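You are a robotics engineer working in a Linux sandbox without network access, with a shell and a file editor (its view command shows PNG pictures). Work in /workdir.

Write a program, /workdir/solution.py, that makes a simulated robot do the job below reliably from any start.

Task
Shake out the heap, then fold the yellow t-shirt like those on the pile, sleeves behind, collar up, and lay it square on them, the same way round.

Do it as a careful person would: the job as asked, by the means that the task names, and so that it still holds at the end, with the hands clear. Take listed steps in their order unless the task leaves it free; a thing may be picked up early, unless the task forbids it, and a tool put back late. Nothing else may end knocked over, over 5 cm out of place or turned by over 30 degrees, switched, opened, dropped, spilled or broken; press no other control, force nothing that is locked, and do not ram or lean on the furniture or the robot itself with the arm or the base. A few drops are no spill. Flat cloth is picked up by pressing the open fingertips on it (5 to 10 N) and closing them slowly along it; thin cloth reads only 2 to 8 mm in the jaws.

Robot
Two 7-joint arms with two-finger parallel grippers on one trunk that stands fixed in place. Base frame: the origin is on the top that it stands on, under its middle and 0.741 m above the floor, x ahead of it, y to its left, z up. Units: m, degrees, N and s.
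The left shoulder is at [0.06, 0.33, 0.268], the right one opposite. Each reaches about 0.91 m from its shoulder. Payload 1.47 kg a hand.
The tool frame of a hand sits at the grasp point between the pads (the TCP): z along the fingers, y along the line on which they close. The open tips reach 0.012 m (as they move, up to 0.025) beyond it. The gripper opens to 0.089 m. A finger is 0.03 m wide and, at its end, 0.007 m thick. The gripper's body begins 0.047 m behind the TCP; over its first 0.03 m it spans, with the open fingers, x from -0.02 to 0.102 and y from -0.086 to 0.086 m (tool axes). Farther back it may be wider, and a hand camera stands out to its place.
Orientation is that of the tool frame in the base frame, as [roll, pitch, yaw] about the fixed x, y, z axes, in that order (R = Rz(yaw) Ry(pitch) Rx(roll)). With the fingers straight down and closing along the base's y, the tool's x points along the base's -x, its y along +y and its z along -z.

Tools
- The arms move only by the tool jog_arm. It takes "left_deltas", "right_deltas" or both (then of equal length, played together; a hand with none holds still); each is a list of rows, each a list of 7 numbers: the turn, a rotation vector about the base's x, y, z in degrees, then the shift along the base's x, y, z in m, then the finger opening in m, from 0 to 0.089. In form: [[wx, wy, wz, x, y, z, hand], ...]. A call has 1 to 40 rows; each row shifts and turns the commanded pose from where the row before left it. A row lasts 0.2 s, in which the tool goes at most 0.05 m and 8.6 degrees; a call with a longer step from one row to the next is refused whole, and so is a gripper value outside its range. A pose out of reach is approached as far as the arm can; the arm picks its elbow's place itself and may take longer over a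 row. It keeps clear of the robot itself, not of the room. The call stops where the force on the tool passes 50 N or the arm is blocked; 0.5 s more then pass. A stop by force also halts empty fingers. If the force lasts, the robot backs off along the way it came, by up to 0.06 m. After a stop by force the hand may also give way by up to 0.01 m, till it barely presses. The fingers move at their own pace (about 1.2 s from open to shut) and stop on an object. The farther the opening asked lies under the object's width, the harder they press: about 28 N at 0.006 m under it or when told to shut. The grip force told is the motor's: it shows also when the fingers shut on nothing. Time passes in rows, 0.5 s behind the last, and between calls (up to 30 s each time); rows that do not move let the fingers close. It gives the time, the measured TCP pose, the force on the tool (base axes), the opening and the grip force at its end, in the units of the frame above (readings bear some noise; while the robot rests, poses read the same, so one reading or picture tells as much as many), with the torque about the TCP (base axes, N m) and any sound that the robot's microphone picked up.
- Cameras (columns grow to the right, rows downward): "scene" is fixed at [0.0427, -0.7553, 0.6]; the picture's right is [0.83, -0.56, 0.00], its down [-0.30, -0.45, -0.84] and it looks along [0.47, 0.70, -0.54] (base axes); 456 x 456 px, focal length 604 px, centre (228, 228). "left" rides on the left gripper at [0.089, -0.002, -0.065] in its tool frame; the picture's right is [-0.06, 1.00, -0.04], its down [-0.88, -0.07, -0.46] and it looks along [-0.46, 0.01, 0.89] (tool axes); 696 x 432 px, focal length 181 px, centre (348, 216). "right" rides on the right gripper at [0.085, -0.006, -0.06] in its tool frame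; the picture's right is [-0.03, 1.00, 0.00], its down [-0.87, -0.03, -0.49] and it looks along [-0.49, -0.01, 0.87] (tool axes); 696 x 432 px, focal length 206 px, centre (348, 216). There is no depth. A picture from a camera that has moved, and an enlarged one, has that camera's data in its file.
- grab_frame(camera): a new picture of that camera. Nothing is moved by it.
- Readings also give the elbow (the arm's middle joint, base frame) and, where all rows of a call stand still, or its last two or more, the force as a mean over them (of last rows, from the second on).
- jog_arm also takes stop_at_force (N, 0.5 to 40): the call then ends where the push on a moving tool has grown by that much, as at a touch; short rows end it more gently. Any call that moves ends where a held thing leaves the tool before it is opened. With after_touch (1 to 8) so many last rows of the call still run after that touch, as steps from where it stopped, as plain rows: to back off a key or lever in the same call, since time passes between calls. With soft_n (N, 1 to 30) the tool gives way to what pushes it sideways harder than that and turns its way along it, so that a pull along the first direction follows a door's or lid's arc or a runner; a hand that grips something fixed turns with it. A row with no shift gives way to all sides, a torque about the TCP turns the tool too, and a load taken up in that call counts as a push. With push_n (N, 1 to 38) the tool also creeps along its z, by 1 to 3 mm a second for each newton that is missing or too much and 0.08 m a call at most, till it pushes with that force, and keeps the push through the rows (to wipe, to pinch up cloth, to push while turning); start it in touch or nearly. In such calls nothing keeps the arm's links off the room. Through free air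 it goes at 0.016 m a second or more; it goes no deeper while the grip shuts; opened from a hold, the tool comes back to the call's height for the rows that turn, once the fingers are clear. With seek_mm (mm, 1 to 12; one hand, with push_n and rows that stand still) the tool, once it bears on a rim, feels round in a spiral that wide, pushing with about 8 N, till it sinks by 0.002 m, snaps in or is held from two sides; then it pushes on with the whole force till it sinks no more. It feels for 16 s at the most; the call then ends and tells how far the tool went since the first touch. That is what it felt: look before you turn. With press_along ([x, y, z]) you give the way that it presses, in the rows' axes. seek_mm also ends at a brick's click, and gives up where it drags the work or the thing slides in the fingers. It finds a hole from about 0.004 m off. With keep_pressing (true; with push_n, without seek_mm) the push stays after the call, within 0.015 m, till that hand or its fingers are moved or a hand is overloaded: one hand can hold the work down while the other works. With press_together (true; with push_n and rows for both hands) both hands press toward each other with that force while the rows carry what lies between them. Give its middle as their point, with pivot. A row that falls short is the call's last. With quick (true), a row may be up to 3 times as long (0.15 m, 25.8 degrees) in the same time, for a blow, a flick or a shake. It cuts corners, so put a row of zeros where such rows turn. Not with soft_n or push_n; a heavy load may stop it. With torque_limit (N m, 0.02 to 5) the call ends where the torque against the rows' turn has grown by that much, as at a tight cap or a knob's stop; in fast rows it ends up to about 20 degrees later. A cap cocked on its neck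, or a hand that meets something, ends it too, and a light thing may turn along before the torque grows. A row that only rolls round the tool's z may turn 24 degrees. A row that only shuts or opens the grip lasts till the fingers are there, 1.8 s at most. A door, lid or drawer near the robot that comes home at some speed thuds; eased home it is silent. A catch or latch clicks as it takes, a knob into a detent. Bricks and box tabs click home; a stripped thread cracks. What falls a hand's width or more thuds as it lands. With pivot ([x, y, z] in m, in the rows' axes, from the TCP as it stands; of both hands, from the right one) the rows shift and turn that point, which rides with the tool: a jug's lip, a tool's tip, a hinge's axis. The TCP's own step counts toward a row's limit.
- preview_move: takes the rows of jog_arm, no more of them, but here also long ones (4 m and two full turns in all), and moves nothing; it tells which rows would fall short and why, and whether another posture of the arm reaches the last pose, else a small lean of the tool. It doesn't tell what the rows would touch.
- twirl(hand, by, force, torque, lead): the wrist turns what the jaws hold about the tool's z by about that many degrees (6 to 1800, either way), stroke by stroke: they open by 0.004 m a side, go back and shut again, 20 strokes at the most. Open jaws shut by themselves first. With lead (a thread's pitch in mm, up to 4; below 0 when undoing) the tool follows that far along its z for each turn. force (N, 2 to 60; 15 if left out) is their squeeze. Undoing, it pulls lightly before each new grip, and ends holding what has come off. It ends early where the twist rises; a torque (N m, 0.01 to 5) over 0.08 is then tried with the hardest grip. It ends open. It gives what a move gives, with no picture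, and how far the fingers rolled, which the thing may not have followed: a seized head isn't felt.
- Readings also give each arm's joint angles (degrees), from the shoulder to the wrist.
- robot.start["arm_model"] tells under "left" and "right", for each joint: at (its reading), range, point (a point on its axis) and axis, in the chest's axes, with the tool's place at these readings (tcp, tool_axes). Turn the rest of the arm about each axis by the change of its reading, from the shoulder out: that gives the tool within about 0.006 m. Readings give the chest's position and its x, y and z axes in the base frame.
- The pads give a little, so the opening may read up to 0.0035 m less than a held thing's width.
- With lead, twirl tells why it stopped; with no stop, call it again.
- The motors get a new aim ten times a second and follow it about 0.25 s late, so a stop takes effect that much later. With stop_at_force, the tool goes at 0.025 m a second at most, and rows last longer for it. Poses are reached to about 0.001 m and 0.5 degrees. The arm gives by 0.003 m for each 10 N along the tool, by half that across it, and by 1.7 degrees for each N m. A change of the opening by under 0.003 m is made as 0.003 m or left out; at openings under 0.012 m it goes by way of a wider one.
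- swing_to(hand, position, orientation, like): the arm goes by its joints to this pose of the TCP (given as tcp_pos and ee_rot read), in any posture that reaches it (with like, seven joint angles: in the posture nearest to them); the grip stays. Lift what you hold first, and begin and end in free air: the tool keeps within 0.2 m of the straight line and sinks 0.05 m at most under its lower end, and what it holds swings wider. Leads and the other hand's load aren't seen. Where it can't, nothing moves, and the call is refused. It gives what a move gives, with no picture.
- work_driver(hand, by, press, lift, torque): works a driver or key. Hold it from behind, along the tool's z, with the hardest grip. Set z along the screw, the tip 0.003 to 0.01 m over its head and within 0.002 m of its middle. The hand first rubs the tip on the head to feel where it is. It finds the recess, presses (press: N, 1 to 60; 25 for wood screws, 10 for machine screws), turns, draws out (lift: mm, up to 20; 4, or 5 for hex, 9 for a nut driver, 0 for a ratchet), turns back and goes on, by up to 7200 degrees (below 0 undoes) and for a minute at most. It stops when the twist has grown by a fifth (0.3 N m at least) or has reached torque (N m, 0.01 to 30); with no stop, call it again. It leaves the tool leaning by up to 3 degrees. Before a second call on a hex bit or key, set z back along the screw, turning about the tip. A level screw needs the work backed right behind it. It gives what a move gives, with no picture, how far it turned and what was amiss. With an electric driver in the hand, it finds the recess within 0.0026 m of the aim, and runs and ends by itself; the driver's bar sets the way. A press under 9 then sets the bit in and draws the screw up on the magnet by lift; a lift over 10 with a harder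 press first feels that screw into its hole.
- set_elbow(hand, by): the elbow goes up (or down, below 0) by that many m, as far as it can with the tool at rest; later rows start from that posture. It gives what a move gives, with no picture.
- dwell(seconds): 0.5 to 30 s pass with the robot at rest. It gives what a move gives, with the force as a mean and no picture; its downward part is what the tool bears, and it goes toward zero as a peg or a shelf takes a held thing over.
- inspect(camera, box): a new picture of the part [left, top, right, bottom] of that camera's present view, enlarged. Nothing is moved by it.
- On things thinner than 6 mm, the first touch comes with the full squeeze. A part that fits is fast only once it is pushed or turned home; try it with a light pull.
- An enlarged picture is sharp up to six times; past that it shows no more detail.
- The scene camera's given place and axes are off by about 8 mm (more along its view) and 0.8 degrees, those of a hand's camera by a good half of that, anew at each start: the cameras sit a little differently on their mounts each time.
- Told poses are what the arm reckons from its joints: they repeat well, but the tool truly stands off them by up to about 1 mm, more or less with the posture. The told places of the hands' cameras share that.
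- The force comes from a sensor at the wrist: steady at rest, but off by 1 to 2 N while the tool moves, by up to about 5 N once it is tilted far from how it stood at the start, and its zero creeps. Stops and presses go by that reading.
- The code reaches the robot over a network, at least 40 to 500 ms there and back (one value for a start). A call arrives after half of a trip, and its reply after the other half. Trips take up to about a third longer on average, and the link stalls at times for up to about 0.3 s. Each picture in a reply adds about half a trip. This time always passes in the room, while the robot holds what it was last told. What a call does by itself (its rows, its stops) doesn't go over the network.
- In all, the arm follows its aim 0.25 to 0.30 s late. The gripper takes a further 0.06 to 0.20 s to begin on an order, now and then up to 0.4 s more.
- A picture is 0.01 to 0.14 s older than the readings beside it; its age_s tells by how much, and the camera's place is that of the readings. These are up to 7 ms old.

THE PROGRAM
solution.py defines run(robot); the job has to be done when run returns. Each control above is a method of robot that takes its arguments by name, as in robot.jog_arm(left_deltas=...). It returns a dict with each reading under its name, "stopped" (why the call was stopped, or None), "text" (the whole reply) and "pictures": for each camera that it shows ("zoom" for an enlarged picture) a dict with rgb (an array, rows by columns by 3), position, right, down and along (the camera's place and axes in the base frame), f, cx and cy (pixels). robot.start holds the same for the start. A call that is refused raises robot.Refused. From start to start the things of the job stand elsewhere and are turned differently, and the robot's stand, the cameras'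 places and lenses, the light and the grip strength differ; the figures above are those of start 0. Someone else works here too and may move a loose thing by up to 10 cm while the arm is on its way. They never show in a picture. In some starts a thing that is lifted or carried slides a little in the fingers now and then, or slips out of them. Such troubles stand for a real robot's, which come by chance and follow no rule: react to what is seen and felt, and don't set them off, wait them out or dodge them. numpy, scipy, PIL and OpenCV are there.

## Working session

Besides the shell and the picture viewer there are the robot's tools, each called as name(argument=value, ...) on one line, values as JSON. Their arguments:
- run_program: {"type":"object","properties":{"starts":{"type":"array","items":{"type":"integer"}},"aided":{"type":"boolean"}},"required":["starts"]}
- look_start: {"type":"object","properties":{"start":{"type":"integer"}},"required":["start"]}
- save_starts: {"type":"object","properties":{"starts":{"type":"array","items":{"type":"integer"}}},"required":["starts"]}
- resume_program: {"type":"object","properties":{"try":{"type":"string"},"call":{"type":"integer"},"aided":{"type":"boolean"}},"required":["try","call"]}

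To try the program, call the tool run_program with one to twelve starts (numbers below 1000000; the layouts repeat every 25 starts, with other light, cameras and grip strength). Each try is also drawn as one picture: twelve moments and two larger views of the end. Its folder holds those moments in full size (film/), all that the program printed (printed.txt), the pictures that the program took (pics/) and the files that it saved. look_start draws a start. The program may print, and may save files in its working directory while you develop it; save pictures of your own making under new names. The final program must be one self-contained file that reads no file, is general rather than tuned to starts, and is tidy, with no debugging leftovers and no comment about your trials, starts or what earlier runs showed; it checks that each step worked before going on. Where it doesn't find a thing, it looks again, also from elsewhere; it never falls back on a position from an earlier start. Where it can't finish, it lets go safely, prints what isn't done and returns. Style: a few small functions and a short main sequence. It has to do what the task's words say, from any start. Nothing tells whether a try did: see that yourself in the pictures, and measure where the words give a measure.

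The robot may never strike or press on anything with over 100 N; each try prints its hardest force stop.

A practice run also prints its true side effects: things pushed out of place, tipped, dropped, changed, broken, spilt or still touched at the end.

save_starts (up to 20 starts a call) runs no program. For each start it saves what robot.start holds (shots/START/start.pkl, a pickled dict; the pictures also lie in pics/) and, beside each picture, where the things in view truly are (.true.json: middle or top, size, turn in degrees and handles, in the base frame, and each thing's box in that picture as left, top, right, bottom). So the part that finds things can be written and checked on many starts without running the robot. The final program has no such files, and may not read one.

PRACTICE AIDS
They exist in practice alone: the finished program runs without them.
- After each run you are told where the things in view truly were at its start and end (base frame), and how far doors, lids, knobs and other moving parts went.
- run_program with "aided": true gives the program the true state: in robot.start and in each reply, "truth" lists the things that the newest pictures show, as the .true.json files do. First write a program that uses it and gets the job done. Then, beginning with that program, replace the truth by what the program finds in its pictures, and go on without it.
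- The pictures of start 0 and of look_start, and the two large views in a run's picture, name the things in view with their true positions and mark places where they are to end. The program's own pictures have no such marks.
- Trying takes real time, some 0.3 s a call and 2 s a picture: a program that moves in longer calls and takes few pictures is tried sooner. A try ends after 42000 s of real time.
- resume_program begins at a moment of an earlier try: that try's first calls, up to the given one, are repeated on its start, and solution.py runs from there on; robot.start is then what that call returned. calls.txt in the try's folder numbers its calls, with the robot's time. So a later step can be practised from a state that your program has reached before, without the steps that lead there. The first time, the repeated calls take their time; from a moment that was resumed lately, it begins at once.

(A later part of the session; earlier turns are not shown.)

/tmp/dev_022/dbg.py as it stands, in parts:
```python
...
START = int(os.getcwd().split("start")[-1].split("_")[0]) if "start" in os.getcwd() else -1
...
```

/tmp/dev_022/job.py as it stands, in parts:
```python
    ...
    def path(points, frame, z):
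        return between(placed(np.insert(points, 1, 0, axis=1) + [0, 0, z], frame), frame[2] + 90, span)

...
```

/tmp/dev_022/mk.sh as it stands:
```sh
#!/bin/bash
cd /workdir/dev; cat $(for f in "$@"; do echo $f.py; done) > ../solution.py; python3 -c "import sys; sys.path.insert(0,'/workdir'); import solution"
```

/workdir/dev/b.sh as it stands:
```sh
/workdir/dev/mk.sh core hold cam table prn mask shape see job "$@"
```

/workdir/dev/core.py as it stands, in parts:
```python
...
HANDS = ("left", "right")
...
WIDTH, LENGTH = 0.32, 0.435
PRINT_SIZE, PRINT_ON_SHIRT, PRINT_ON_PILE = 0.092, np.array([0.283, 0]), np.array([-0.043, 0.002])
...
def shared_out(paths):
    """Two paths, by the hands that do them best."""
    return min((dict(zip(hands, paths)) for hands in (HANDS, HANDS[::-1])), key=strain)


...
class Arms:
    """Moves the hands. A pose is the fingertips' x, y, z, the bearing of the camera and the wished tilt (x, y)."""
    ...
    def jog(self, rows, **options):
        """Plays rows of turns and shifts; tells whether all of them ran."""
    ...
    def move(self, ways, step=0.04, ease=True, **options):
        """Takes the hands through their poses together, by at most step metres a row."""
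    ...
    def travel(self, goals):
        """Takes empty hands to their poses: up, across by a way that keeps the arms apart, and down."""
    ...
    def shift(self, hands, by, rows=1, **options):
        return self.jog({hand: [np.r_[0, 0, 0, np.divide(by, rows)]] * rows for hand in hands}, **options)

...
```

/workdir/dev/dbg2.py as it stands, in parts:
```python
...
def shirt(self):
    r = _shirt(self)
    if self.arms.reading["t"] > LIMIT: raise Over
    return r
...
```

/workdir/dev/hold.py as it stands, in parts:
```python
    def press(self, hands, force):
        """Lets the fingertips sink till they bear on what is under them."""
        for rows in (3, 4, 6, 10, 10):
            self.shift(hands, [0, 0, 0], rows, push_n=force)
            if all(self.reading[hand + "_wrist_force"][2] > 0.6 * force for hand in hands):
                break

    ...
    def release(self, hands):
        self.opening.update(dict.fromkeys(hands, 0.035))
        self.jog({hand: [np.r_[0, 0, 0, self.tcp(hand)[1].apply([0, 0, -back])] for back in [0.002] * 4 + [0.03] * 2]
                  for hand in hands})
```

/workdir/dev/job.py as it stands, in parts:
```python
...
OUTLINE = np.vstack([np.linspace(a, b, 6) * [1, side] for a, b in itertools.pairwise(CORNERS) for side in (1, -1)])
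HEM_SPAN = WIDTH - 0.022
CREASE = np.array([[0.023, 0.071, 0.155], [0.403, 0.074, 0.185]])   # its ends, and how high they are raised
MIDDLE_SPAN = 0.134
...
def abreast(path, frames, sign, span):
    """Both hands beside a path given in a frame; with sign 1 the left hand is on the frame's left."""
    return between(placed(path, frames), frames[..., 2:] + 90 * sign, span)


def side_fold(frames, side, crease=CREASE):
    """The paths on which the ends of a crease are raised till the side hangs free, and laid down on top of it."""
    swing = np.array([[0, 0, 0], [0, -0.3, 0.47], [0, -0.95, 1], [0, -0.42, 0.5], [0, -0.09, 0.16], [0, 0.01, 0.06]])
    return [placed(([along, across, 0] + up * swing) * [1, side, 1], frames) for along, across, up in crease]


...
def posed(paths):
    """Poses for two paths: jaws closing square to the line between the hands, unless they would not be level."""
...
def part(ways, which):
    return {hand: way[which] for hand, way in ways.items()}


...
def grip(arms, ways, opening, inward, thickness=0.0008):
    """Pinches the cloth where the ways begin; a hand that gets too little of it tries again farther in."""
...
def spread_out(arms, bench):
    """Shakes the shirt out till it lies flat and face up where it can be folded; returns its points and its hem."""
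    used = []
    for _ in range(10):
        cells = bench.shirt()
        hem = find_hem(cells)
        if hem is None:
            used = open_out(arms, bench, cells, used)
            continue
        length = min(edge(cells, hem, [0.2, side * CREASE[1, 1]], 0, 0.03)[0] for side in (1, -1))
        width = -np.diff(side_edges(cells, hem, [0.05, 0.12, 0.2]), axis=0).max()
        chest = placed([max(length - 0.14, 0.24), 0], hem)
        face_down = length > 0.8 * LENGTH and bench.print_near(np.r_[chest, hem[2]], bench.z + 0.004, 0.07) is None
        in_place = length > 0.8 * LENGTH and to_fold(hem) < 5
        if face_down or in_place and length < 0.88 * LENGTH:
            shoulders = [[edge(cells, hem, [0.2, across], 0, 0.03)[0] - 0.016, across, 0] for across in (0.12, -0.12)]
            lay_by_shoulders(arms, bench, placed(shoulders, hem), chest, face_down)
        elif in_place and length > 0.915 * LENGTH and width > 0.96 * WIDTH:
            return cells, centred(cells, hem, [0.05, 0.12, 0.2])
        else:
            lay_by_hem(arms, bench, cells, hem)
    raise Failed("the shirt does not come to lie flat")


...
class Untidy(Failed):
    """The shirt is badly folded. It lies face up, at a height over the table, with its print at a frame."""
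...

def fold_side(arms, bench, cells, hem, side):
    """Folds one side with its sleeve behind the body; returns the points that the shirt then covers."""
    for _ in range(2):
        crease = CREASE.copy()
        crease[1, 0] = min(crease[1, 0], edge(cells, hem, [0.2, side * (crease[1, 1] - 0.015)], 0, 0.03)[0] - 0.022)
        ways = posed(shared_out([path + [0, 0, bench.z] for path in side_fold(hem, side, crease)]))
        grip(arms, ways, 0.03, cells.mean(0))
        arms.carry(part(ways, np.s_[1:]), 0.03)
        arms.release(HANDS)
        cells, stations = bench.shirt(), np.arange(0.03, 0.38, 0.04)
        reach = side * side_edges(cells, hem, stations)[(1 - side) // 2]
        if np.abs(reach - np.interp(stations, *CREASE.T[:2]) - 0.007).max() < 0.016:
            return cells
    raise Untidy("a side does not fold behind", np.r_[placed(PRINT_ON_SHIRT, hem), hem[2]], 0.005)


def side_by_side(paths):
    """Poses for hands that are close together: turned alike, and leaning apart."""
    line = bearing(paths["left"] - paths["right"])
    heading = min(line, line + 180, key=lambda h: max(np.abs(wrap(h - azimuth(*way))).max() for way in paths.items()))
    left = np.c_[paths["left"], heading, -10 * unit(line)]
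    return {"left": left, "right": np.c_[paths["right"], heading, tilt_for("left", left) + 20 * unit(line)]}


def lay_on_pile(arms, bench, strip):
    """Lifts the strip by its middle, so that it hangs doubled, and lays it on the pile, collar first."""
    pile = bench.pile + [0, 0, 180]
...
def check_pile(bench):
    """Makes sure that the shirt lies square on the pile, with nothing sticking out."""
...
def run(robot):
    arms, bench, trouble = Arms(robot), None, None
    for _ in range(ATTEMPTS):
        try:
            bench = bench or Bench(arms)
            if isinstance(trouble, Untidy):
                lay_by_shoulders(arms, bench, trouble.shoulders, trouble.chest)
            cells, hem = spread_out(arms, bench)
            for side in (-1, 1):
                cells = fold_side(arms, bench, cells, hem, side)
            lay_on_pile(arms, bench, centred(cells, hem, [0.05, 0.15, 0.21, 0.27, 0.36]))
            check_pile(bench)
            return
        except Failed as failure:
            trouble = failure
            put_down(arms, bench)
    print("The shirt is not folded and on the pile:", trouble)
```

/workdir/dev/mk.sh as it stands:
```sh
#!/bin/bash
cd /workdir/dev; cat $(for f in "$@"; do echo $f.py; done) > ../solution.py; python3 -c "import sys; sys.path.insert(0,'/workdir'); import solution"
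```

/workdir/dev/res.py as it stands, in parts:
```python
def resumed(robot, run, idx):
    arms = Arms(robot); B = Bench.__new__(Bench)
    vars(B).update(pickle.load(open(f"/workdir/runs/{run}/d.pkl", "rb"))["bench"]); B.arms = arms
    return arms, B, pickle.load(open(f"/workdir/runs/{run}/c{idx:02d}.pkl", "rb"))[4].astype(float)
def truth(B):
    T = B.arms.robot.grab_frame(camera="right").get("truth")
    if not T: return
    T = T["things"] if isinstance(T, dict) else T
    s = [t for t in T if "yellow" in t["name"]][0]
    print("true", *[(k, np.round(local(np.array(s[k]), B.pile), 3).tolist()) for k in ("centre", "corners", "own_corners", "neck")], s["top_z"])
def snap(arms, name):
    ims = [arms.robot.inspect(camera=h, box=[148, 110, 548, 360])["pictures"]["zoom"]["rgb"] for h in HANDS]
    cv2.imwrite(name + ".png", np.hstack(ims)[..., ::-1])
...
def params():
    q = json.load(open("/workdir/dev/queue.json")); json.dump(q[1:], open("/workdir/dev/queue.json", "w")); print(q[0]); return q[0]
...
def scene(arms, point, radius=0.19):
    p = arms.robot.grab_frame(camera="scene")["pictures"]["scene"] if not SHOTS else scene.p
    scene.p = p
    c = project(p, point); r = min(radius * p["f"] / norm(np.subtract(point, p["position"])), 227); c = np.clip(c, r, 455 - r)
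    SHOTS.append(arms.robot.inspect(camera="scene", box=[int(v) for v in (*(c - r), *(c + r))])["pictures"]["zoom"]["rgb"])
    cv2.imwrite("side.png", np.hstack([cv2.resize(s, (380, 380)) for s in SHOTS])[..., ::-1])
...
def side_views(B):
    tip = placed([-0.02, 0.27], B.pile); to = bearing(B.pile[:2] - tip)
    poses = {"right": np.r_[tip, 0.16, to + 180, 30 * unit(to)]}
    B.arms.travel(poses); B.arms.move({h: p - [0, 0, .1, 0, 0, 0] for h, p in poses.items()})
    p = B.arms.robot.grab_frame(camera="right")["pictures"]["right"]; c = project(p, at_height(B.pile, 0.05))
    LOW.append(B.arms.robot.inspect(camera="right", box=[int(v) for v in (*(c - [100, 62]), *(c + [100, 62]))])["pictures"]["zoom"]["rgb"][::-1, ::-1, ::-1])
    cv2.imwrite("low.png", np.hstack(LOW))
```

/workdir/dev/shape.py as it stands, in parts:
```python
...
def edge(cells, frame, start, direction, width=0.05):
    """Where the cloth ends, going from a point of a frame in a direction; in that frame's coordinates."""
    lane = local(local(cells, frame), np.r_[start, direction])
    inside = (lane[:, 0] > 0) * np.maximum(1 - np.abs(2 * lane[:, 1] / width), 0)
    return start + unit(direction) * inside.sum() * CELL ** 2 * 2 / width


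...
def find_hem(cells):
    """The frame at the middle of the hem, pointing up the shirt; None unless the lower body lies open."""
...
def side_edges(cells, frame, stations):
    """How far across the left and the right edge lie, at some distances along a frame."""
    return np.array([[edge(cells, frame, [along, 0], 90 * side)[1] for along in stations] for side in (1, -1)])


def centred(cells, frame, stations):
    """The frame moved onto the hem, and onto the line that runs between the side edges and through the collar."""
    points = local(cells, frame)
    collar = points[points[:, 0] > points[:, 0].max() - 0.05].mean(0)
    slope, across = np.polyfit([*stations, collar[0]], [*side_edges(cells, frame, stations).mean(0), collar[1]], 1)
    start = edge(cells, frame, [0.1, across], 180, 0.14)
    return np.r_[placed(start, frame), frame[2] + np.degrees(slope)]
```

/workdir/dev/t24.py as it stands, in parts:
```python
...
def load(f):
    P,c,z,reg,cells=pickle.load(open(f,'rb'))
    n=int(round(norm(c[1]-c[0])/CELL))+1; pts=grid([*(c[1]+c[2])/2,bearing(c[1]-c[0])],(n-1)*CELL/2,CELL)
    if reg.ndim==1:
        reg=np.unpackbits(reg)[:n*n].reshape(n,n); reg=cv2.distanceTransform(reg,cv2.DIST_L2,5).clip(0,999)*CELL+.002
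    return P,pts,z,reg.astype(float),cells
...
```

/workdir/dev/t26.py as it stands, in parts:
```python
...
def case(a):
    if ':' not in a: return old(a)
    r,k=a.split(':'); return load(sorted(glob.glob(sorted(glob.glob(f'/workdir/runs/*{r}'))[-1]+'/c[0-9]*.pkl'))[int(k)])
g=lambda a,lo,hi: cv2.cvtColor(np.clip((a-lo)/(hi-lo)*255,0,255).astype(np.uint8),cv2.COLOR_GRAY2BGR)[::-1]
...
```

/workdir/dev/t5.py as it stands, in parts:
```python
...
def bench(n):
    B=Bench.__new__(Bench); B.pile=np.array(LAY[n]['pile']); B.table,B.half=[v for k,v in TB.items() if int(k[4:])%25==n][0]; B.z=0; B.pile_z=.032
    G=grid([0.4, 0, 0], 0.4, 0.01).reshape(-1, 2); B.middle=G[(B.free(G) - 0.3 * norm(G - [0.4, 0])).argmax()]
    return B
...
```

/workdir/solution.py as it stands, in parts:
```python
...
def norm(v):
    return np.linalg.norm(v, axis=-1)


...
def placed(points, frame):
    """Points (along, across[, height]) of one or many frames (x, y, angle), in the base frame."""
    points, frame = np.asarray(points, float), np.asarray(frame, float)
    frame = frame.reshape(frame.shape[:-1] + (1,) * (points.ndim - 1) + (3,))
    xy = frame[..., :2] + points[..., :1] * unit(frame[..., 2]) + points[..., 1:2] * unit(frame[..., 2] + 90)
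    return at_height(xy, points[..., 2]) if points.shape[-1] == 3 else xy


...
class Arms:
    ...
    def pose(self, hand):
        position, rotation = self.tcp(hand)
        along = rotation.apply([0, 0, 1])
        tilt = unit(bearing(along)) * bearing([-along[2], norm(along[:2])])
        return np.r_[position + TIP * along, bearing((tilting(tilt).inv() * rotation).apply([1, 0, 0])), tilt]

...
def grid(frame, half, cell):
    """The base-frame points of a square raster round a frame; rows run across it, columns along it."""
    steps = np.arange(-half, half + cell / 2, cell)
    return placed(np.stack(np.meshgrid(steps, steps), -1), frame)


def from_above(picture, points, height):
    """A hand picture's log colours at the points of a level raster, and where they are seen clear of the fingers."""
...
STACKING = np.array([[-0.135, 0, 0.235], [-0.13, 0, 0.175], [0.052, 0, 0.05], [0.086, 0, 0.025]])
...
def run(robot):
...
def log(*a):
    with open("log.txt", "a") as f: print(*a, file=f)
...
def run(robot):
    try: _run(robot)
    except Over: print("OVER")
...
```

View /tmp/a.png

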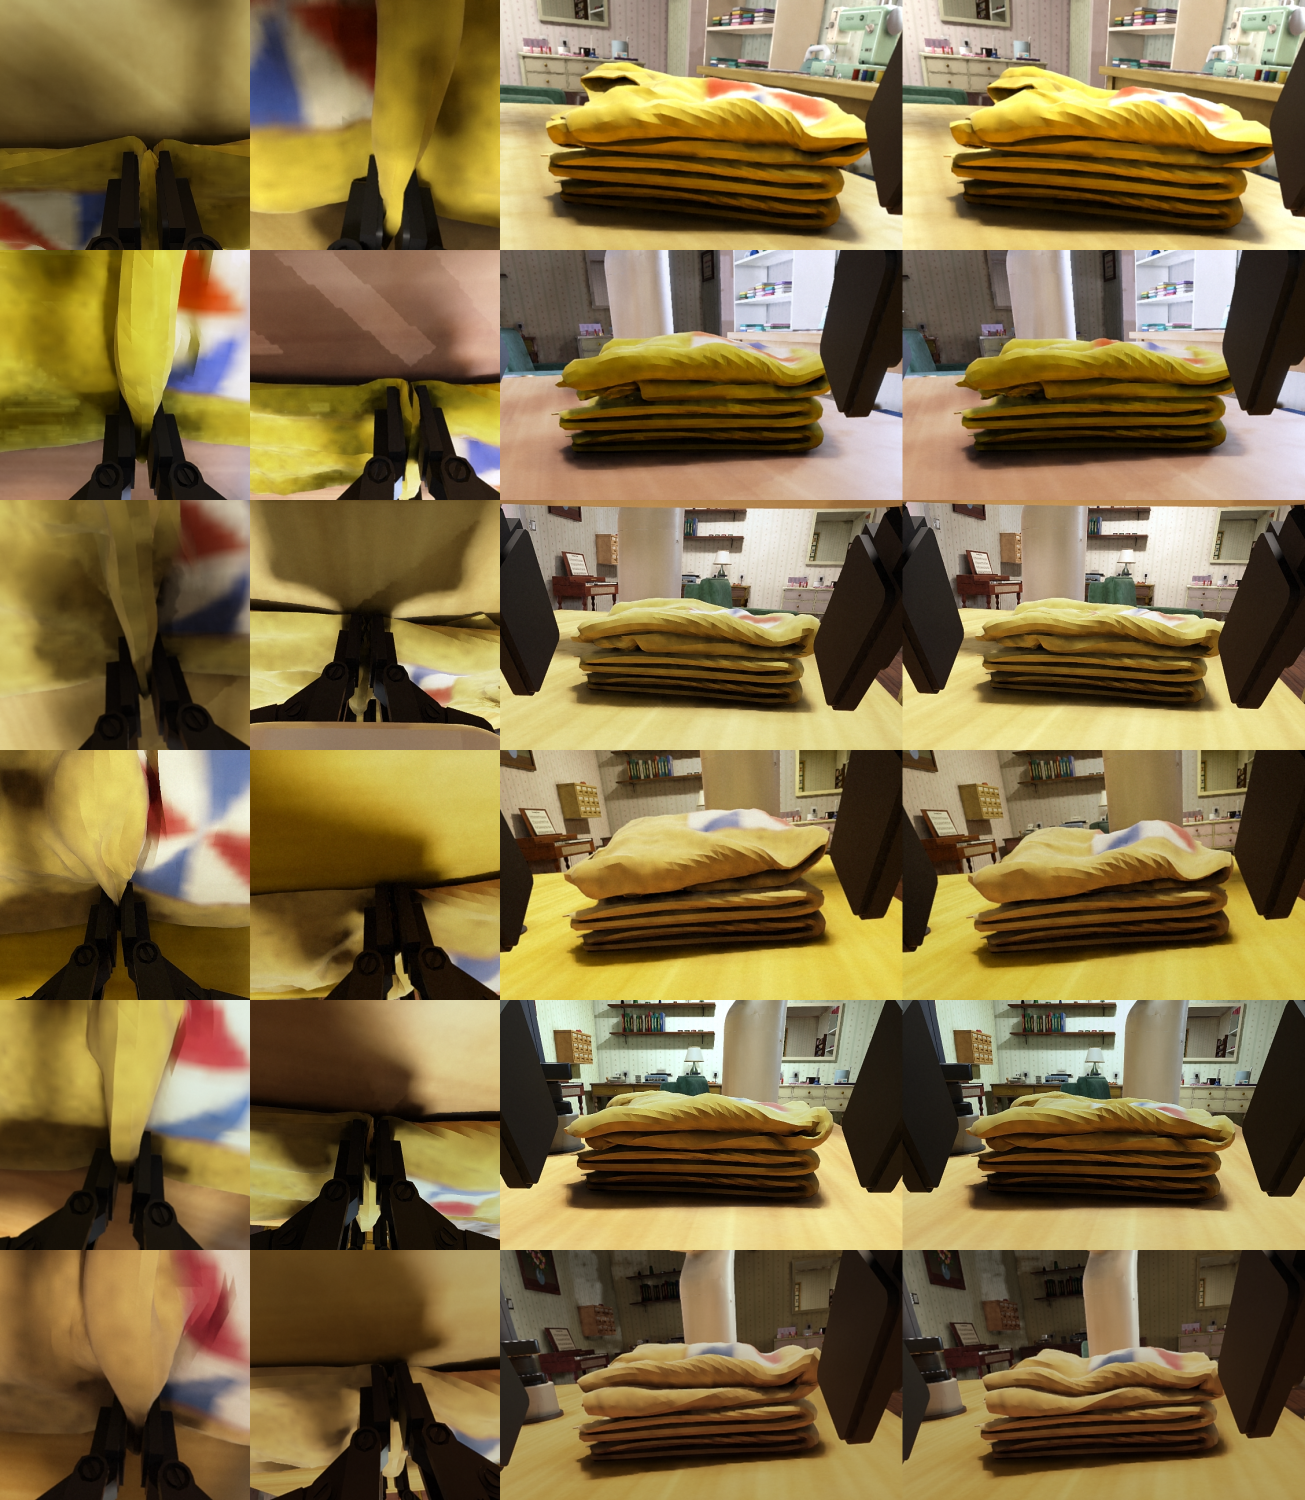

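```bash
cd /workdir
cat > dev/f.py <<'E'
# f.py size run... : flat, after fold 1, strip (in the hem frame), end
import sys; sys.path.insert(0,'/workdir')
import os,pickle,glob,re; os.chdir('/tmp')
from solution import *
S=int(sys.argv[1]); rows=[]
def view(p,F,z,marks):
    c,_=from_above(p,grid(F,.25,.5/(S-1)),z); im=np.clip(np.exp(c)-12,0,255).astype(np.uint8)[...,::-1]
    im=np.ascontiguousarray(np.rot90(im[::-1]))
    for a in marks: im[::4,int(S/2-a*2*S)]=(255,0,0)
    return im
for r in sys.argv[2:]:
    d=sorted(glob.glob(f'/workdir/runs/*{r}'))[-1]; last=None; looks=[]; F=None
    for l in open(d+'/log.txt'):
        if re.match('## c\d\d',l): last=l[3:6]
        if l.startswith('## centred') and F is None: F=np.array(eval(l[11:l.index(']')+1])); F=np.r_[placed([.22,0],F),F[2]]
        if F is not None and l.startswith('## pinch') and last not in looks: looks.append(last)
    ims=[]
    for k,c in enumerate(looks[:2]+looks[-1:]):
        P,_,z,*_=pickle.load(open(f'{d}/{c}.pkl','rb')); p=min(P,key=lambda p:norm(p['position'][:2]-F[:2]))
        im=view(p,F,z+.008,[-.08,0,.08]); ims.append(im[:,[S//20,S//20,S//4][k]:[-S//20,-S//4,-S//4][k]])
    D=pickle.load(open(d+'/d.pkl','rb'))
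    if 'end' in D: P,pile,z=D['end']; ims+=[view(p,pile,z+.03,[-.095,0,.095])[:,S//5:-S//5] for p in P[1:]]
    im=np.hstack(ims); cv2.putText(im,r[-3:],(3,14),0,.5,(255,255,255)); rows.append(im)
W=max(r.shape[1] for r in rows); rows=[np.pad(r,((0,0),(0,W-r.shape[1]),(0,0))) for r in rows]
if len(rows)%2: rows.append(0*rows[0])
cv2.imwrite('/tmp/a.png',np.vstack([np.hstack(rows[i:i+2]) for i in range(0,len(rows),2)]))
E
dev/b.sh; python3 dev/f.py 350 041_start531 041_start533 041_start538 041_start541 041_start546 041_start548 031_start529 031_start530; grep -n . runs/041_start541/calls.txt | sed -n 120,140p | cut -d: -f2 | tr '\n' ';'; grep -B8 '## pinch 0.07' runs/041_start541/log.txt | cut -c1-50
```

```text
120 154.7 s grab_frame;121 154.9 s grab_frame;122 155.0 s inspect;123 155.2 s inspect;124 155.6 s inspect;125 155.8 s inspect;126 158.6 s jog_arm;127 160.1 s swing_to;128 161.0 s swing_to;129 162.8 s jog_arm;130 164.1 s jog_arm;131 165.5 s jog_arm;132 168.0 s jog_arm;133 171.2 s jog_arm;134 171.3 s inspect;135 171.5 s inspect;136 177.6 s jog_arm;137 178.9 s jog_arm;138 182.6 s jog_arm;139 184.5 s jog_arm;140 187.6 s jog_arm;## shirt [0.167, 0.18, 232.928] -0.002 0.036 None
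## centred [0.596, -0.175, 141.585] [[0.087, 0.078
jog 8 {'quick': True} 3s t=158.6 ('l', [0.471, 0.0
jog 6 {} 12s t=162.8 ('l', [0.47, 0.009, 0.016, -1
jog 3 {'push_n': 7} 27s t=164.1 ('l', [0.469, 0.00
jog 4 {'push_n': 7} 33s t=165.5 ('l', [0.468, 0.00
jog 6 {'push_n': 7} 49s t=168.0 ('l', [0.469, 0.00
jog 13 {'push_n': 7} 86s t=171.2 ('l', [0.47, 0.00
## pinch 0.07 [0.0048, 0.0041] [0.004, 0.002]/workdir/dev/f.py:14: SyntaxWarning: invalid escape sequence '\d'
  if re.match('## c\d\d',l): last=l[3:6]
```

View /tmp/a.png

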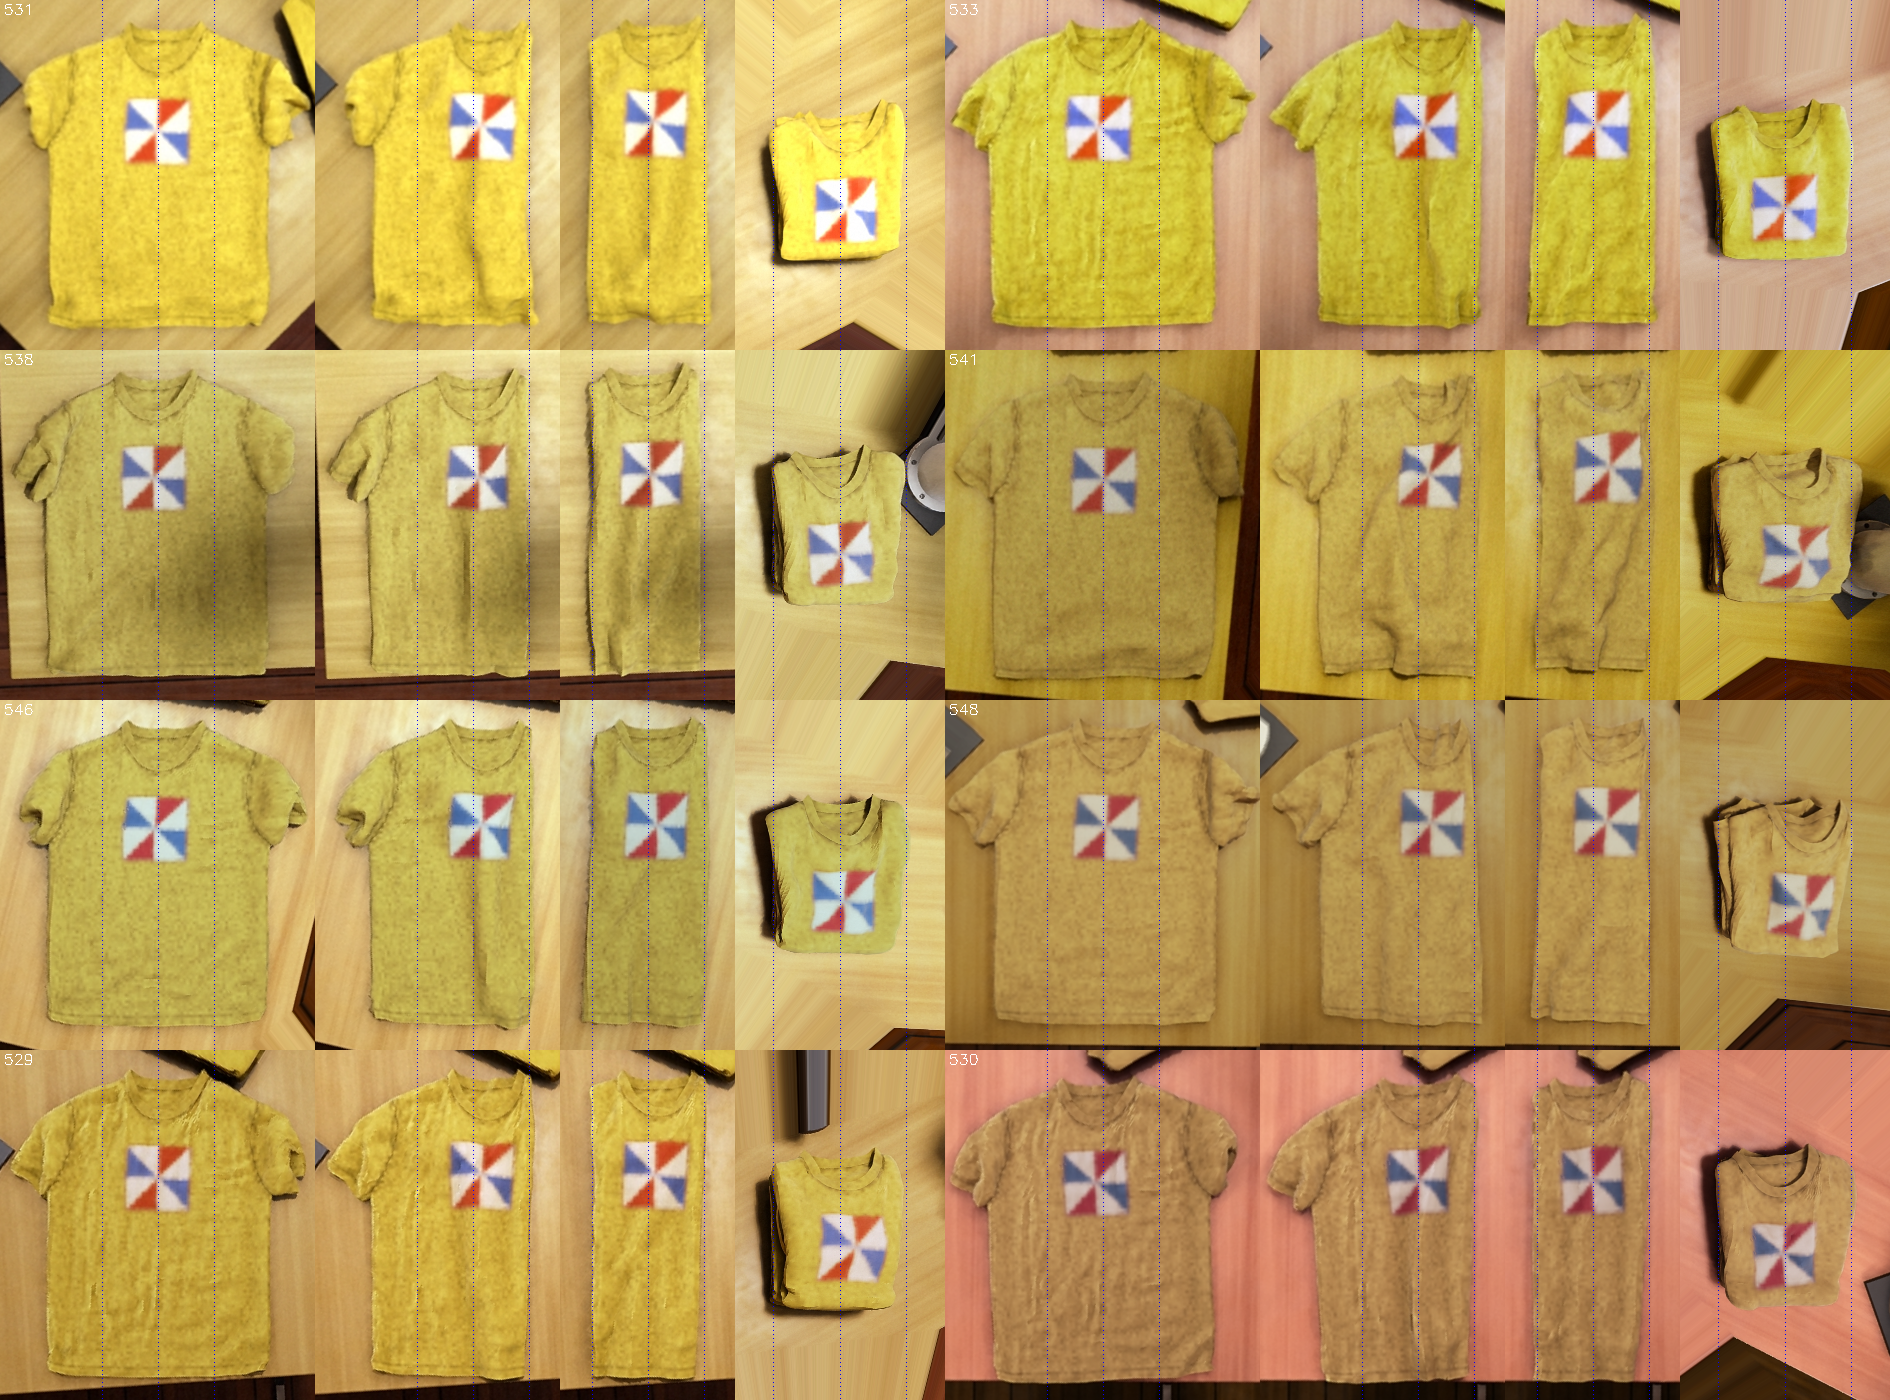

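```bash
cd /workdir; ls runs/041_start541/film runs/031_start532/film | tr '\n' ' '; grep -A3 -B6 '## pinch 0.03 ' runs/041_start541/log.txt | sed 's/\[[-0-9]*, [-0-9]*, [-0-9]*, [-0-9]*, [-0-9]*, [-0-9]*, [-0-9]*\]//g' | cut -c1-230; sed -n 80,104p runs/041_start541/calls.txt | tr '\n' ';'; for d in runs/029_start50[03] runs/031* runs/041*; do echo ${d: -3} $(grep '## pinch' $d/log.txt | head -5 | sed 's/## pinch [0-9.]* \(\[[^]]*\]\).*/\1/; s/0\.00//g'); done
```

```text
runs/031_start532/film: 00_0s.png 01_18s.png 02_40s.png 03_56s.png 04_76s.png 05_97s.png 06_125s.png 07_147s.png 08_179s.png 09_214s.png 10_268s.png 11_307s.png  runs/041_start541/film: 00_0s.png 01_19s.png 02_38s.png 03_52s.png 04_69s.png 05_87s.png 06_106s.png 07_126s.png 08_151s.png 09_171s.png 10_203s.png 11_236s.png ## centred [0.603, -0.18, 142.222] [[0.158, 0.161, 0.163, 0.213, 0.176], [-0.157, -0.16, -0.161, -0.198, -0.186]]
jog 5 {'quick': True} 2s t=117.8 ('l', [0.328, 0.124, 0.16, -37.2, 0.0, 0.0], [0.2, 0.3, 0.3], 0.03, ) ('r', [0.63, -0.106, 0.16, -37.3, 0.08, -0.061], [0.0, 0.1, 0.9], 0.03, )
jog 6 {} 16s t=121.9 ('l', [0.329, 0.123, 0.009, -37.2, 0.0, 0.0], [0.1, 0.0, 0.3], 0.03, ) ('r', [0.632, -0.105, 0.01, -37.2, 0.14, 0.019], [0.2, -0.1, 0.3], 0.03, )
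jog 3 {'push_n': 7} 14s t=123.2 ('l', [0.329, 0.123, 0.002, -37.2, 0.0, 0.0], [-1.0, 0.6, 4.3], 0.03, ) ('r', [0.633, -0.105, 0.002, -37.2, 0.14, 0.019], [-0.3, -0.1, 2.8], 0.03, )
jog 4 {'push_n': 7} 25s t=124.6 ('l', [0.33, 0.123, 0.002, -37.2, 0.159, -0.121], [-0.2, 0.0, 5.4], 0.03, ) ('r', [0.633, -0.105, 0.002, -37.2, 0.201, 0.099], [-1.1, -0.4, 7.0], 0.03, )
jog 5 {'push_n': 7} 33s t=126.3 ('l', [0.331, 0.122, 0.002, -37.0, 0.3, -0.101], [1.2, -0.1, 4.2], 0.0036, ) ('r', [0.634, -0.105, 0.002, -37.1, 0.261, 0.179], [0.8, 0.7, 6.0], 0.0024, )
## pinch 0.03 [0.0036, 0.0024] [0.002, 0.002]
jog 19 {} 148s t=130.9 ('l', [0.328, 0.126, 0.007, -36.899, -0.34, -0.12], [-0.1, -0.3, 1.0], 0.0036, ) ('r', [0.631, -0.105, 0.004, -36.901, -0.06, -0.58], [-0.7, -0.3, 1.5], 0.0024, )
jog 6 {} 28s t=132.8 ('l', [0.328, 0.126, 0.076, -36.9, -0.18, -0.24], [0.2, 0.0, 0.2], 0.0348, ) ('r', [0.631, -0.105, 0.071, -36.901, -0.06, -0.58], [-0.3, 0.0, 0.0], 0.0353, )
jog 6 {'quick': True} 2s t=134.8 ('l', [0.39, 0.21, 0.55, -30.037, 20.745, -11.669], [-0.2, 0.0, -0.3], 0.0888, ) ('r', [0.39, -0.26, 0.551, 10.544, 16.463, 3.361], [-0.5, -0.6, 0.2], 0.0888, )
--
## shirt [0.166, 0.18, 232.939] -0.002 0.036 None
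jog 5 {'quick': True} 2s t=138.3 ('l', [0.245, 0.007, 0.159, -38.4, 0.016, -0.14], [0.2, -0.1, 0.4], 0.0295, ) ('r', [0.539, -0.226, 0.16, -38.0, -0.14, -0.017], [-0.4, 0.3, -0.1], 0.0295, )
jog 6 {} 8s t=141.8 ('l', [0.246, 0.007, 0.009, -37.9, -0.175, 0.263], [0.3, -0.2, 0.3], 0.0295, ) ('r', [0.538, -0.226, 0.009, -38.5, -0.078, 0.062], [-0.1, 0.0, 1.1], 0.0295, )
jog 3 {'push_n': 7} 15s t=143.1 ('l', [0.245, 0.006, 0.002, -37.9, -0.096, 0.202], [0.1, 0.3, 2.1], 0.0295, ) ('r', [0.538, -0.226, 0.004, -38.5, -0.078, 0.062], [-0.1, 0.1, 1.0], 0.0295, )
jog 4 {'push_n': 7} 22s t=144.5 ('l', [0.246, 0.006, 0.002, -38.0, -0.017, 0.14], [-0.6, 0.2, 5.5], 0.0295, ) ('r', [0.539, -0.226, 0.002, -38.5, -0.141, -0.016], [-1.4, -0.1, 7.6], 0.0295, )
jog 5 {'push_n': 7} 30s t=146.2 ('l', [0.246, 0.005, 0.001, -38.0, -0.017, 0.14], [0.0, 0.2, 6.4], 0.0036, ) ('r', [0.539, -0.227, 0.002, -38.3, 0.078, -0.062], [-0.9, -1.4, 6.4], 0.0029, )
## pinch 0.03 [0.0036, 0.0029] [0.001, 0.002]
jog 19 {} 75s t=150.7 ('l', [0.243, 0.006, 0.006, -38.4, -0.203, -0.095], [0.4, 0.1, 1.3], 0.0036, ) ('r', [0.536, -0.227, 0.004, -38.4, -0.173, 0.265], [-0.2, 0.5, 1.3], 0.0029, )
jog 6 {} 30s t=152.5 ('l', [0.243, 0.007, 0.075, -38.4, -0.203, -0.095], [0.1, 0.0, 0.1], 0.0348, ) ('r', [0.536, -0.227, 0.072, -38.4, -0.173, 0.265], [0.2, 0.2, 0.4], 0.0348, )
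jog 6 {'quick': True} 2s t=154.6 ('l', [0.391, 0.21, 0.55, -29.742, 20.658, -12.02], [0.1, -0.5, -0.5], 0.0888, ) ('r', [0.39, -0.26, 0.551, 11.085, 16.996, 3.231], [0.0, 0.0, 0.3], 0.0883, )
80 94.1 s jog_arm;81 96.5 s jog_arm;82 99.9 s jog_arm;83 101.2 s jog_arm;84 106.1 s jog_arm;85 108.1 s jog_arm;86 111.0 s jog_arm;87 112.7 s swing_to;88 112.8 s grab_frame;89 113.0 s grab_frame;90 113.2 s inspect;91 113.3 s inspect;92 113.8 s inspect;93 113.9 s inspect;94 114.7 s inspect;95 114.9 s inspect;96 117.8 s jog_arm;97 119.2 s swing_to;98 121.9 s jog_arm;99 123.2 s jog_arm;100 124.6 s jog_arm;101 126.3 s jog_arm;102 130.9 s jog_arm;103 132.8 s jog_arm;104 134.8 s jog_arm;500 [7, 48] [37, 33] [48, 41] [44, 33] [41, 33]
503 [73, 47] [23, 23] [44, 29] [47, 31] [47, 39]
526 [68, 52] [59, 23] [49, 52] [49, 43] [43, 4]
527 [76, 4] [47, 21] [36, 4] [25, 32] [44, 47]
528 [73, 49] [35, 24] [41, 49] [41, 32] [67, 76]
529 [68, 48] [48, 24] [4, 4] [52, 32] [68, 76]
530 [62, 51] [35, 23] [39, 39] [39, 47] [66, 74]
532 [61, 45] [45, 26] [29, 45] [35, 38] [38, 67]
531 [36, 48] [53, 27] [41, 36] [44, 32] [71, 68]
533 [44, 39] [23, 23] [44, 39] [44, 39] [71, 76]
538 [44, 48] [24, 28] [44, 4] [36, 44] [76, 68]
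541 [72, 43] [24, 19] [36, 24] [36, 29] [48, 41]
546 [48, 53] [24, 24] [41, 36] [48, 41] [8, 68]
548 [63, 56] [56, 2] [53, 26] [43, 36] [76, 69]
```

```bash
cd /workdir; cat > dev/x8.py <<'E'
def run(robot):
    arms, B, cells = resumed(robot, "041_start541", 0)
    hem = np.array([0.603, -0.18, 142.222])
    for k, t in enumerate(params()):
        P = dict(at=0.1, half=0.095, opening=0.03, force=7, rate=0.005, hold=1, last=0.012); P.update(t)
        tips = abreast([[P["at"], 0, B.z + 0.005]], hem, -1, 2 * P["half"])
        poses = {h: np.r_[tips[h][0], hem[2] + 90, 0, 0] for h in HANDS}
        arms.opening.update(dict.fromkeys(poses, P["opening"]))
        if k == 0: arms.travel(poses)
        arms.move({hand: np.array([pose + [0, 0, 0.04, 0, 0, 0], pose + [0, 0, 0.003, 0, 0, 0]]) for hand, pose in poses.items()})
        arms.press(poses, P["force"])
        arms.opening.update(dict.fromkeys(poses, 0.0))
        widths = np.r_[np.repeat(np.arange(P["opening"] - P["rate"], P["last"], -P["rate"]), P["hold"]), 0, 0]
        arms.jog(dict.fromkeys(poses, [[0, 0, 0.3 * (-1) ** k, 0, 0, 0, w] for k, w in enumerate(widths)]), push_n=P["force"])
        w = [arms.reading[h + "_width"] for h in HANDS]
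        arms.shift(HANDS, [0, 0, 0.025], 2)
        print(t, w, [arms.reading[h + "_width"] for h in HANDS])
        snap(arms, "pinch%d" % k)
        arms.opening.update(dict.fromkeys(poses, 0.03)); arms.shift(HANDS, [0, 0, 0.01], 3)
E
echo '[[{"at":0.023,"rate":0.0035,"hold":3},{"at":0.09},{"at":0.16,"rate":0.0035,"hold":3},{"at":0.23,"opening":0.05},{"at":0.30,"force":15}]]' > dev/queue.json; dev/b.sh dbg dbg2 res x8
```

```text
(no output)
```

resume_program(try="041_start541", call=95)

```text
start 541: the program ran to its end; ended at 167 s after 38 calls; force stops 0; side effects: none; picture: runs/042_start541/film.png
truly, at the start (base frame, m): yellow t-shirt middle [0.344, -0.306, 0.03], its own corners (two of the hem, then the upper outer ends) [[0.276, -0.265, 0.0], [0.341, -0.299, 0.0], [0.329, -0.415, -0.001], [0.342, -0.212, -0.001]], the middle of its top edge [0.401, -0.372, 0.004], 21% lying open; folded t-shirt middle [0.167, 0.18, 0.03], turned 142.0 degrees
truly, at the end (base frame, m): yellow t-shirt middle [0.444, -0.048, 0.006], its own corners (two of the hem, then the upper outer ends) [[0.504, -0.288, 0.001], [0.684, -0.065, 0.0], [0.514, 0.114, 0.005], [0.275, -0.165, 0.007]], the middle of its top edge [0.315, 0.062, 0.0], 80% lying open; folded t-shirt middle [0.167, 0.18, 0.03], turned 142.0 degrees; folded t-shirt middle [0.162, 0.182, 0.008], turned 140.0 degrees
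[{'at': 0.023, 'rate': 0.0035, 'hold': 3}, {'at': 0.09}, {'at': 0.16, 'rate': 0.0035, 'hold': 3}, {'at': 0.23, 'opening': 0.05}, {'at': 0.3, 'force': 15}]
{'at': 0.023, 'rate': 0.0035, 'hold': 3} [0.0031, 0.0036] [0.0024, 0.0031]
{'at': 0.09} [0.0036, 0.0041] [0.0031, 0.0036]
{'at': 0.16, 'rate': 0.0035, 'hold': 3} [0.0043, 0.0041] [0.0043, 0.0036]
{'at': 0.23, 'opening': 0.05} [0.0043, 0.0043] [0.0043, 0.0043]
{'at': 0.3, 'force': 15} [0.0031, 0.0048] [0.0029, 0.0043]
```

```bash
cd /workdir; cat > dev/pp.py <<'E'
import cv2,numpy as np,glob,sys
ims=[cv2.imread(f) for f in sorted(glob.glob(f'/workdir/runs/{sys.argv[1]}*/pinch*.png'))]
cv2.imwrite('/tmp/a.png',cv2.resize(np.hstack([np.vstack([im[:,132:564],im[:,828:1260]]) for im in ims]),None,fx=.8,fy=.8,interpolation=cv2.INTER_AREA))
E
python3 dev/pp.py 042
```

```text
(no output)
```

View /tmp/a.png

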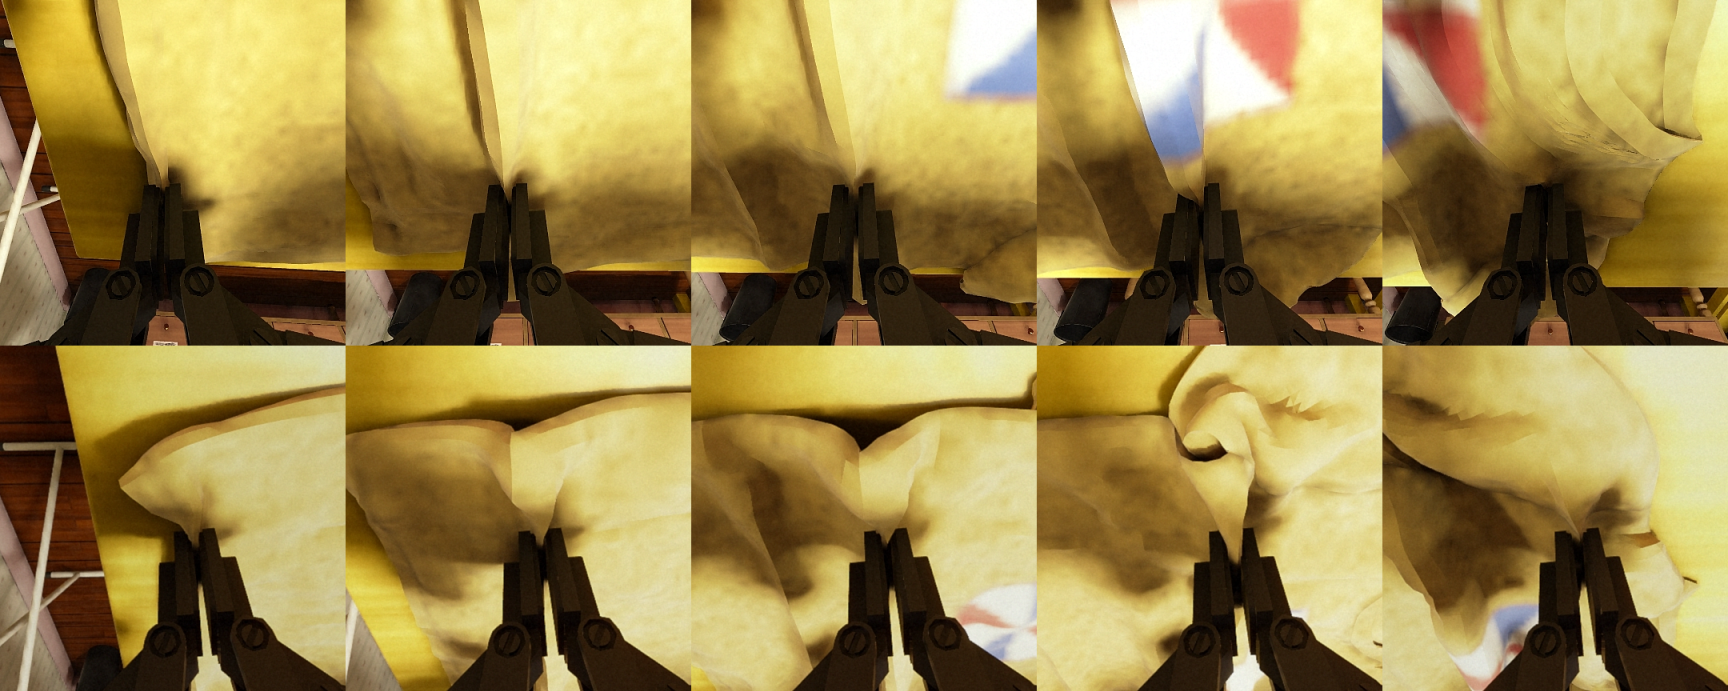

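```bash
cd /workdir; python3 - <<'E'
s=open('dev/job.py').read()
s=s.replace("CREASE = np.array([[0.023, 0.071, 0.155], [0.403, 0.074, 0.185]])","CREASE = np.array([[0.03, 0.087, 0.155], [0.396, 0.08, 0.185]])")
old=s[s.index("def fold_side"):s.index("def side_by_side")]
new='''def fold_side(arms, bench, cells, hem, side):
    """Folds one side with its sleeve behind the body; returns the points that the shirt then covers."""
    for _ in range(2):
        crease = CREASE.copy()
        crease[1, 0] = min(crease[1, 0], edge(cells, hem, [0.2, side * (crease[1, 1] - 0.015)], 0, 0.03)[0] - 0.03)
        crease[0, 0] += edge(cells, hem, [0.1, side * (crease[0, 1] - 0.015)], 180, 0.03)[0]
        ways = posed(shared_out([path + [0, 0, bench.z] for path in side_fold(hem, side, crease)]))
        grip(arms, ways, 0.045, cells.mean(0))
        arms.carry(part(ways, np.s_[1:]), 0.03)
        arms.release(HANDS)
        cells, stations = bench.shirt(), np.arange(0.05, 0.38, 0.04)
        reach = side * side_edges(cells, hem, stations)[(1 - side) // 2]
        if np.abs(reach - np.interp(stations, *CREASE.T[:2]) - 0.007).max() < 0.016:
            return cells
    raise Untidy("a side does not fold behind", np.r_[placed(PRINT_ON_SHIRT, hem), hem[2]], 0.005)


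def fold_sides(arms, bench, cells, hem):
    """Folds the shirt into a strip, allowing for how far the first fold draws it aside; returns the strip's frame."""
    folded = fold_side(arms, bench, cells, hem, -1)
    drawn = np.mean(side_edges(folded, hem, BODY)[0] - side_edges(cells, hem, BODY)[0])
    hem = np.r_[placed([0, drawn], hem), hem[2]]
    return centred(fold_side(arms, bench, folded, hem, 1), hem, [*BODY, 0.27, 0.36])


'''
s=s.replace(old,new)
s=s.replace("[0.05, 0.12, 0.2]","BODY").replace("HEM_SPAN = WIDTH","BODY = [0.05, 0.12, 0.2]   # where its width is measured\nHEM_SPAN = WIDTH")
s=s.replace('''            for side in (-1, 1):
                cells = fold_side(arms, bench, cells, hem, side)
            lay_on_pile(arms, bench, centred(cells, hem, [0.05, 0.15, 0.21, 0.27, 0.36]))
''','''            lay_on_pile(arms, bench, fold_sides(arms, bench, cells, hem))
''')
open('dev/job.py','w').write(s)
E
grep '## c[0-9]\|## centred' runs/041_start541/log.txt | cut -c1-30 | tr '\n' ';'
cat > dev/x9.py <<'E'
_p = Arms.pinch
N = [0]
def pinch(self, poses, opening):
    _p(self, poses, opening)
    print([self.reading[h + "_width"] for h in HANDS], end=" ")
    if opening == 0.07: snap(self, "pinch9")
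Arms.pinch = pinch
_carry = Arms.carry
def carry(self, ways, step=0.035):
    if len(ways["left"]) == 5:
        _carry(self, part(ways, np.s_[:2]), step); N[0] += 1
        print([self.reading[h + "_width"] for h in HANDS])
        snap(self, "pinch%d" % N[0]); scene(self, (ways["left"][1, :3] + ways["right"][1, :3]) / 2 - [0, 0, .08], 0.24)
        return _carry(self, part(ways, np.s_[2:]), step)
    _carry(self, ways, step)
Arms.carry = carry
def run(robot):
    exec(params())
    arms, B, cells = resumed(robot, "041_start%d" % START, 0)
    cells = B.shirt(); hem = centred(cells, find_hem(cells), BODY)
    lay_on_pile(arms, B, fold_sides(arms, B, cells, hem))
    try: check_pile(B)
    except Failed as e: print(e)
    truth(B); side_views(B)
E
echo '[""]' > dev/queue.json; dev/b.sh dbg dbg2 res x9
```

```text
## c00 0.033 0.093;## c01 0.031 0.378;## c02 0.03 0.114;## c03 0.094 0.423;## c04 0.094 0.302;## c05 0.144 0.414;## centred [0.603, -0.18, 142.;## c06 0.102 0.423;## c07 0.071 0.405;## centred [0.596, -0.175, 141;## c08 0.039 0.158;## c09 0.04 0.163;
```

resume_program(try="041_start541", call=95, aided=true)

```text
start 541: the program crashed; ended at 166 s after 45 calls; force stops 0; side effects: none; picture: runs/043_start541/film.png
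truly, at the start (base frame, m): yellow t-shirt middle [0.344, -0.306, 0.03], its own corners (two of the hem, then the upper outer ends) [[0.276, -0.265, 0.0], [0.341, -0.299, 0.0], [0.329, -0.415, -0.001], [0.342, -0.212, -0.001]], the middle of its top edge [0.401, -0.372, 0.004], 21% lying open; folded t-shirt middle [0.167, 0.18, 0.03], turned 142.0 degrees
truly, at the end (base frame, m): yellow t-shirt middle [0.423, -0.033, 0.005], its own corners (two of the hem, then the upper outer ends) [[0.529, -0.264, 0.001], [0.637, -0.118, 0.0], [0.321, 0.016, 0.006], [0.246, -0.124, 0.01]], the middle of its top edge [0.293, 0.115, 0.0], 71% lying open

[0.0048, 0.0041] [0.0048, 0.0041]
[0.0048, 0.006] [0.0048, 0.0048]
Traceback (most recent call last):
  File "solution.py", line 1103, in run
    lay_on_pile(arms, B, fold_sides(arms, B, cells, hem))
                         ~~~~~~~~~~^^^^^^^^^^^^^^^^^^^^^
  File "solution.py", line 910, in fold_sides
    folded = fold_side(arms, bench, cells, hem, -1)
  File "solution.py", line 905, in fold_side
    raise Untidy("a side does not fold behind", np.r_[placed(PRINT_ON_SHIRT, hem), hem[2]], 0.005)
<run_path>.Untidy: a side does not fold behind
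```

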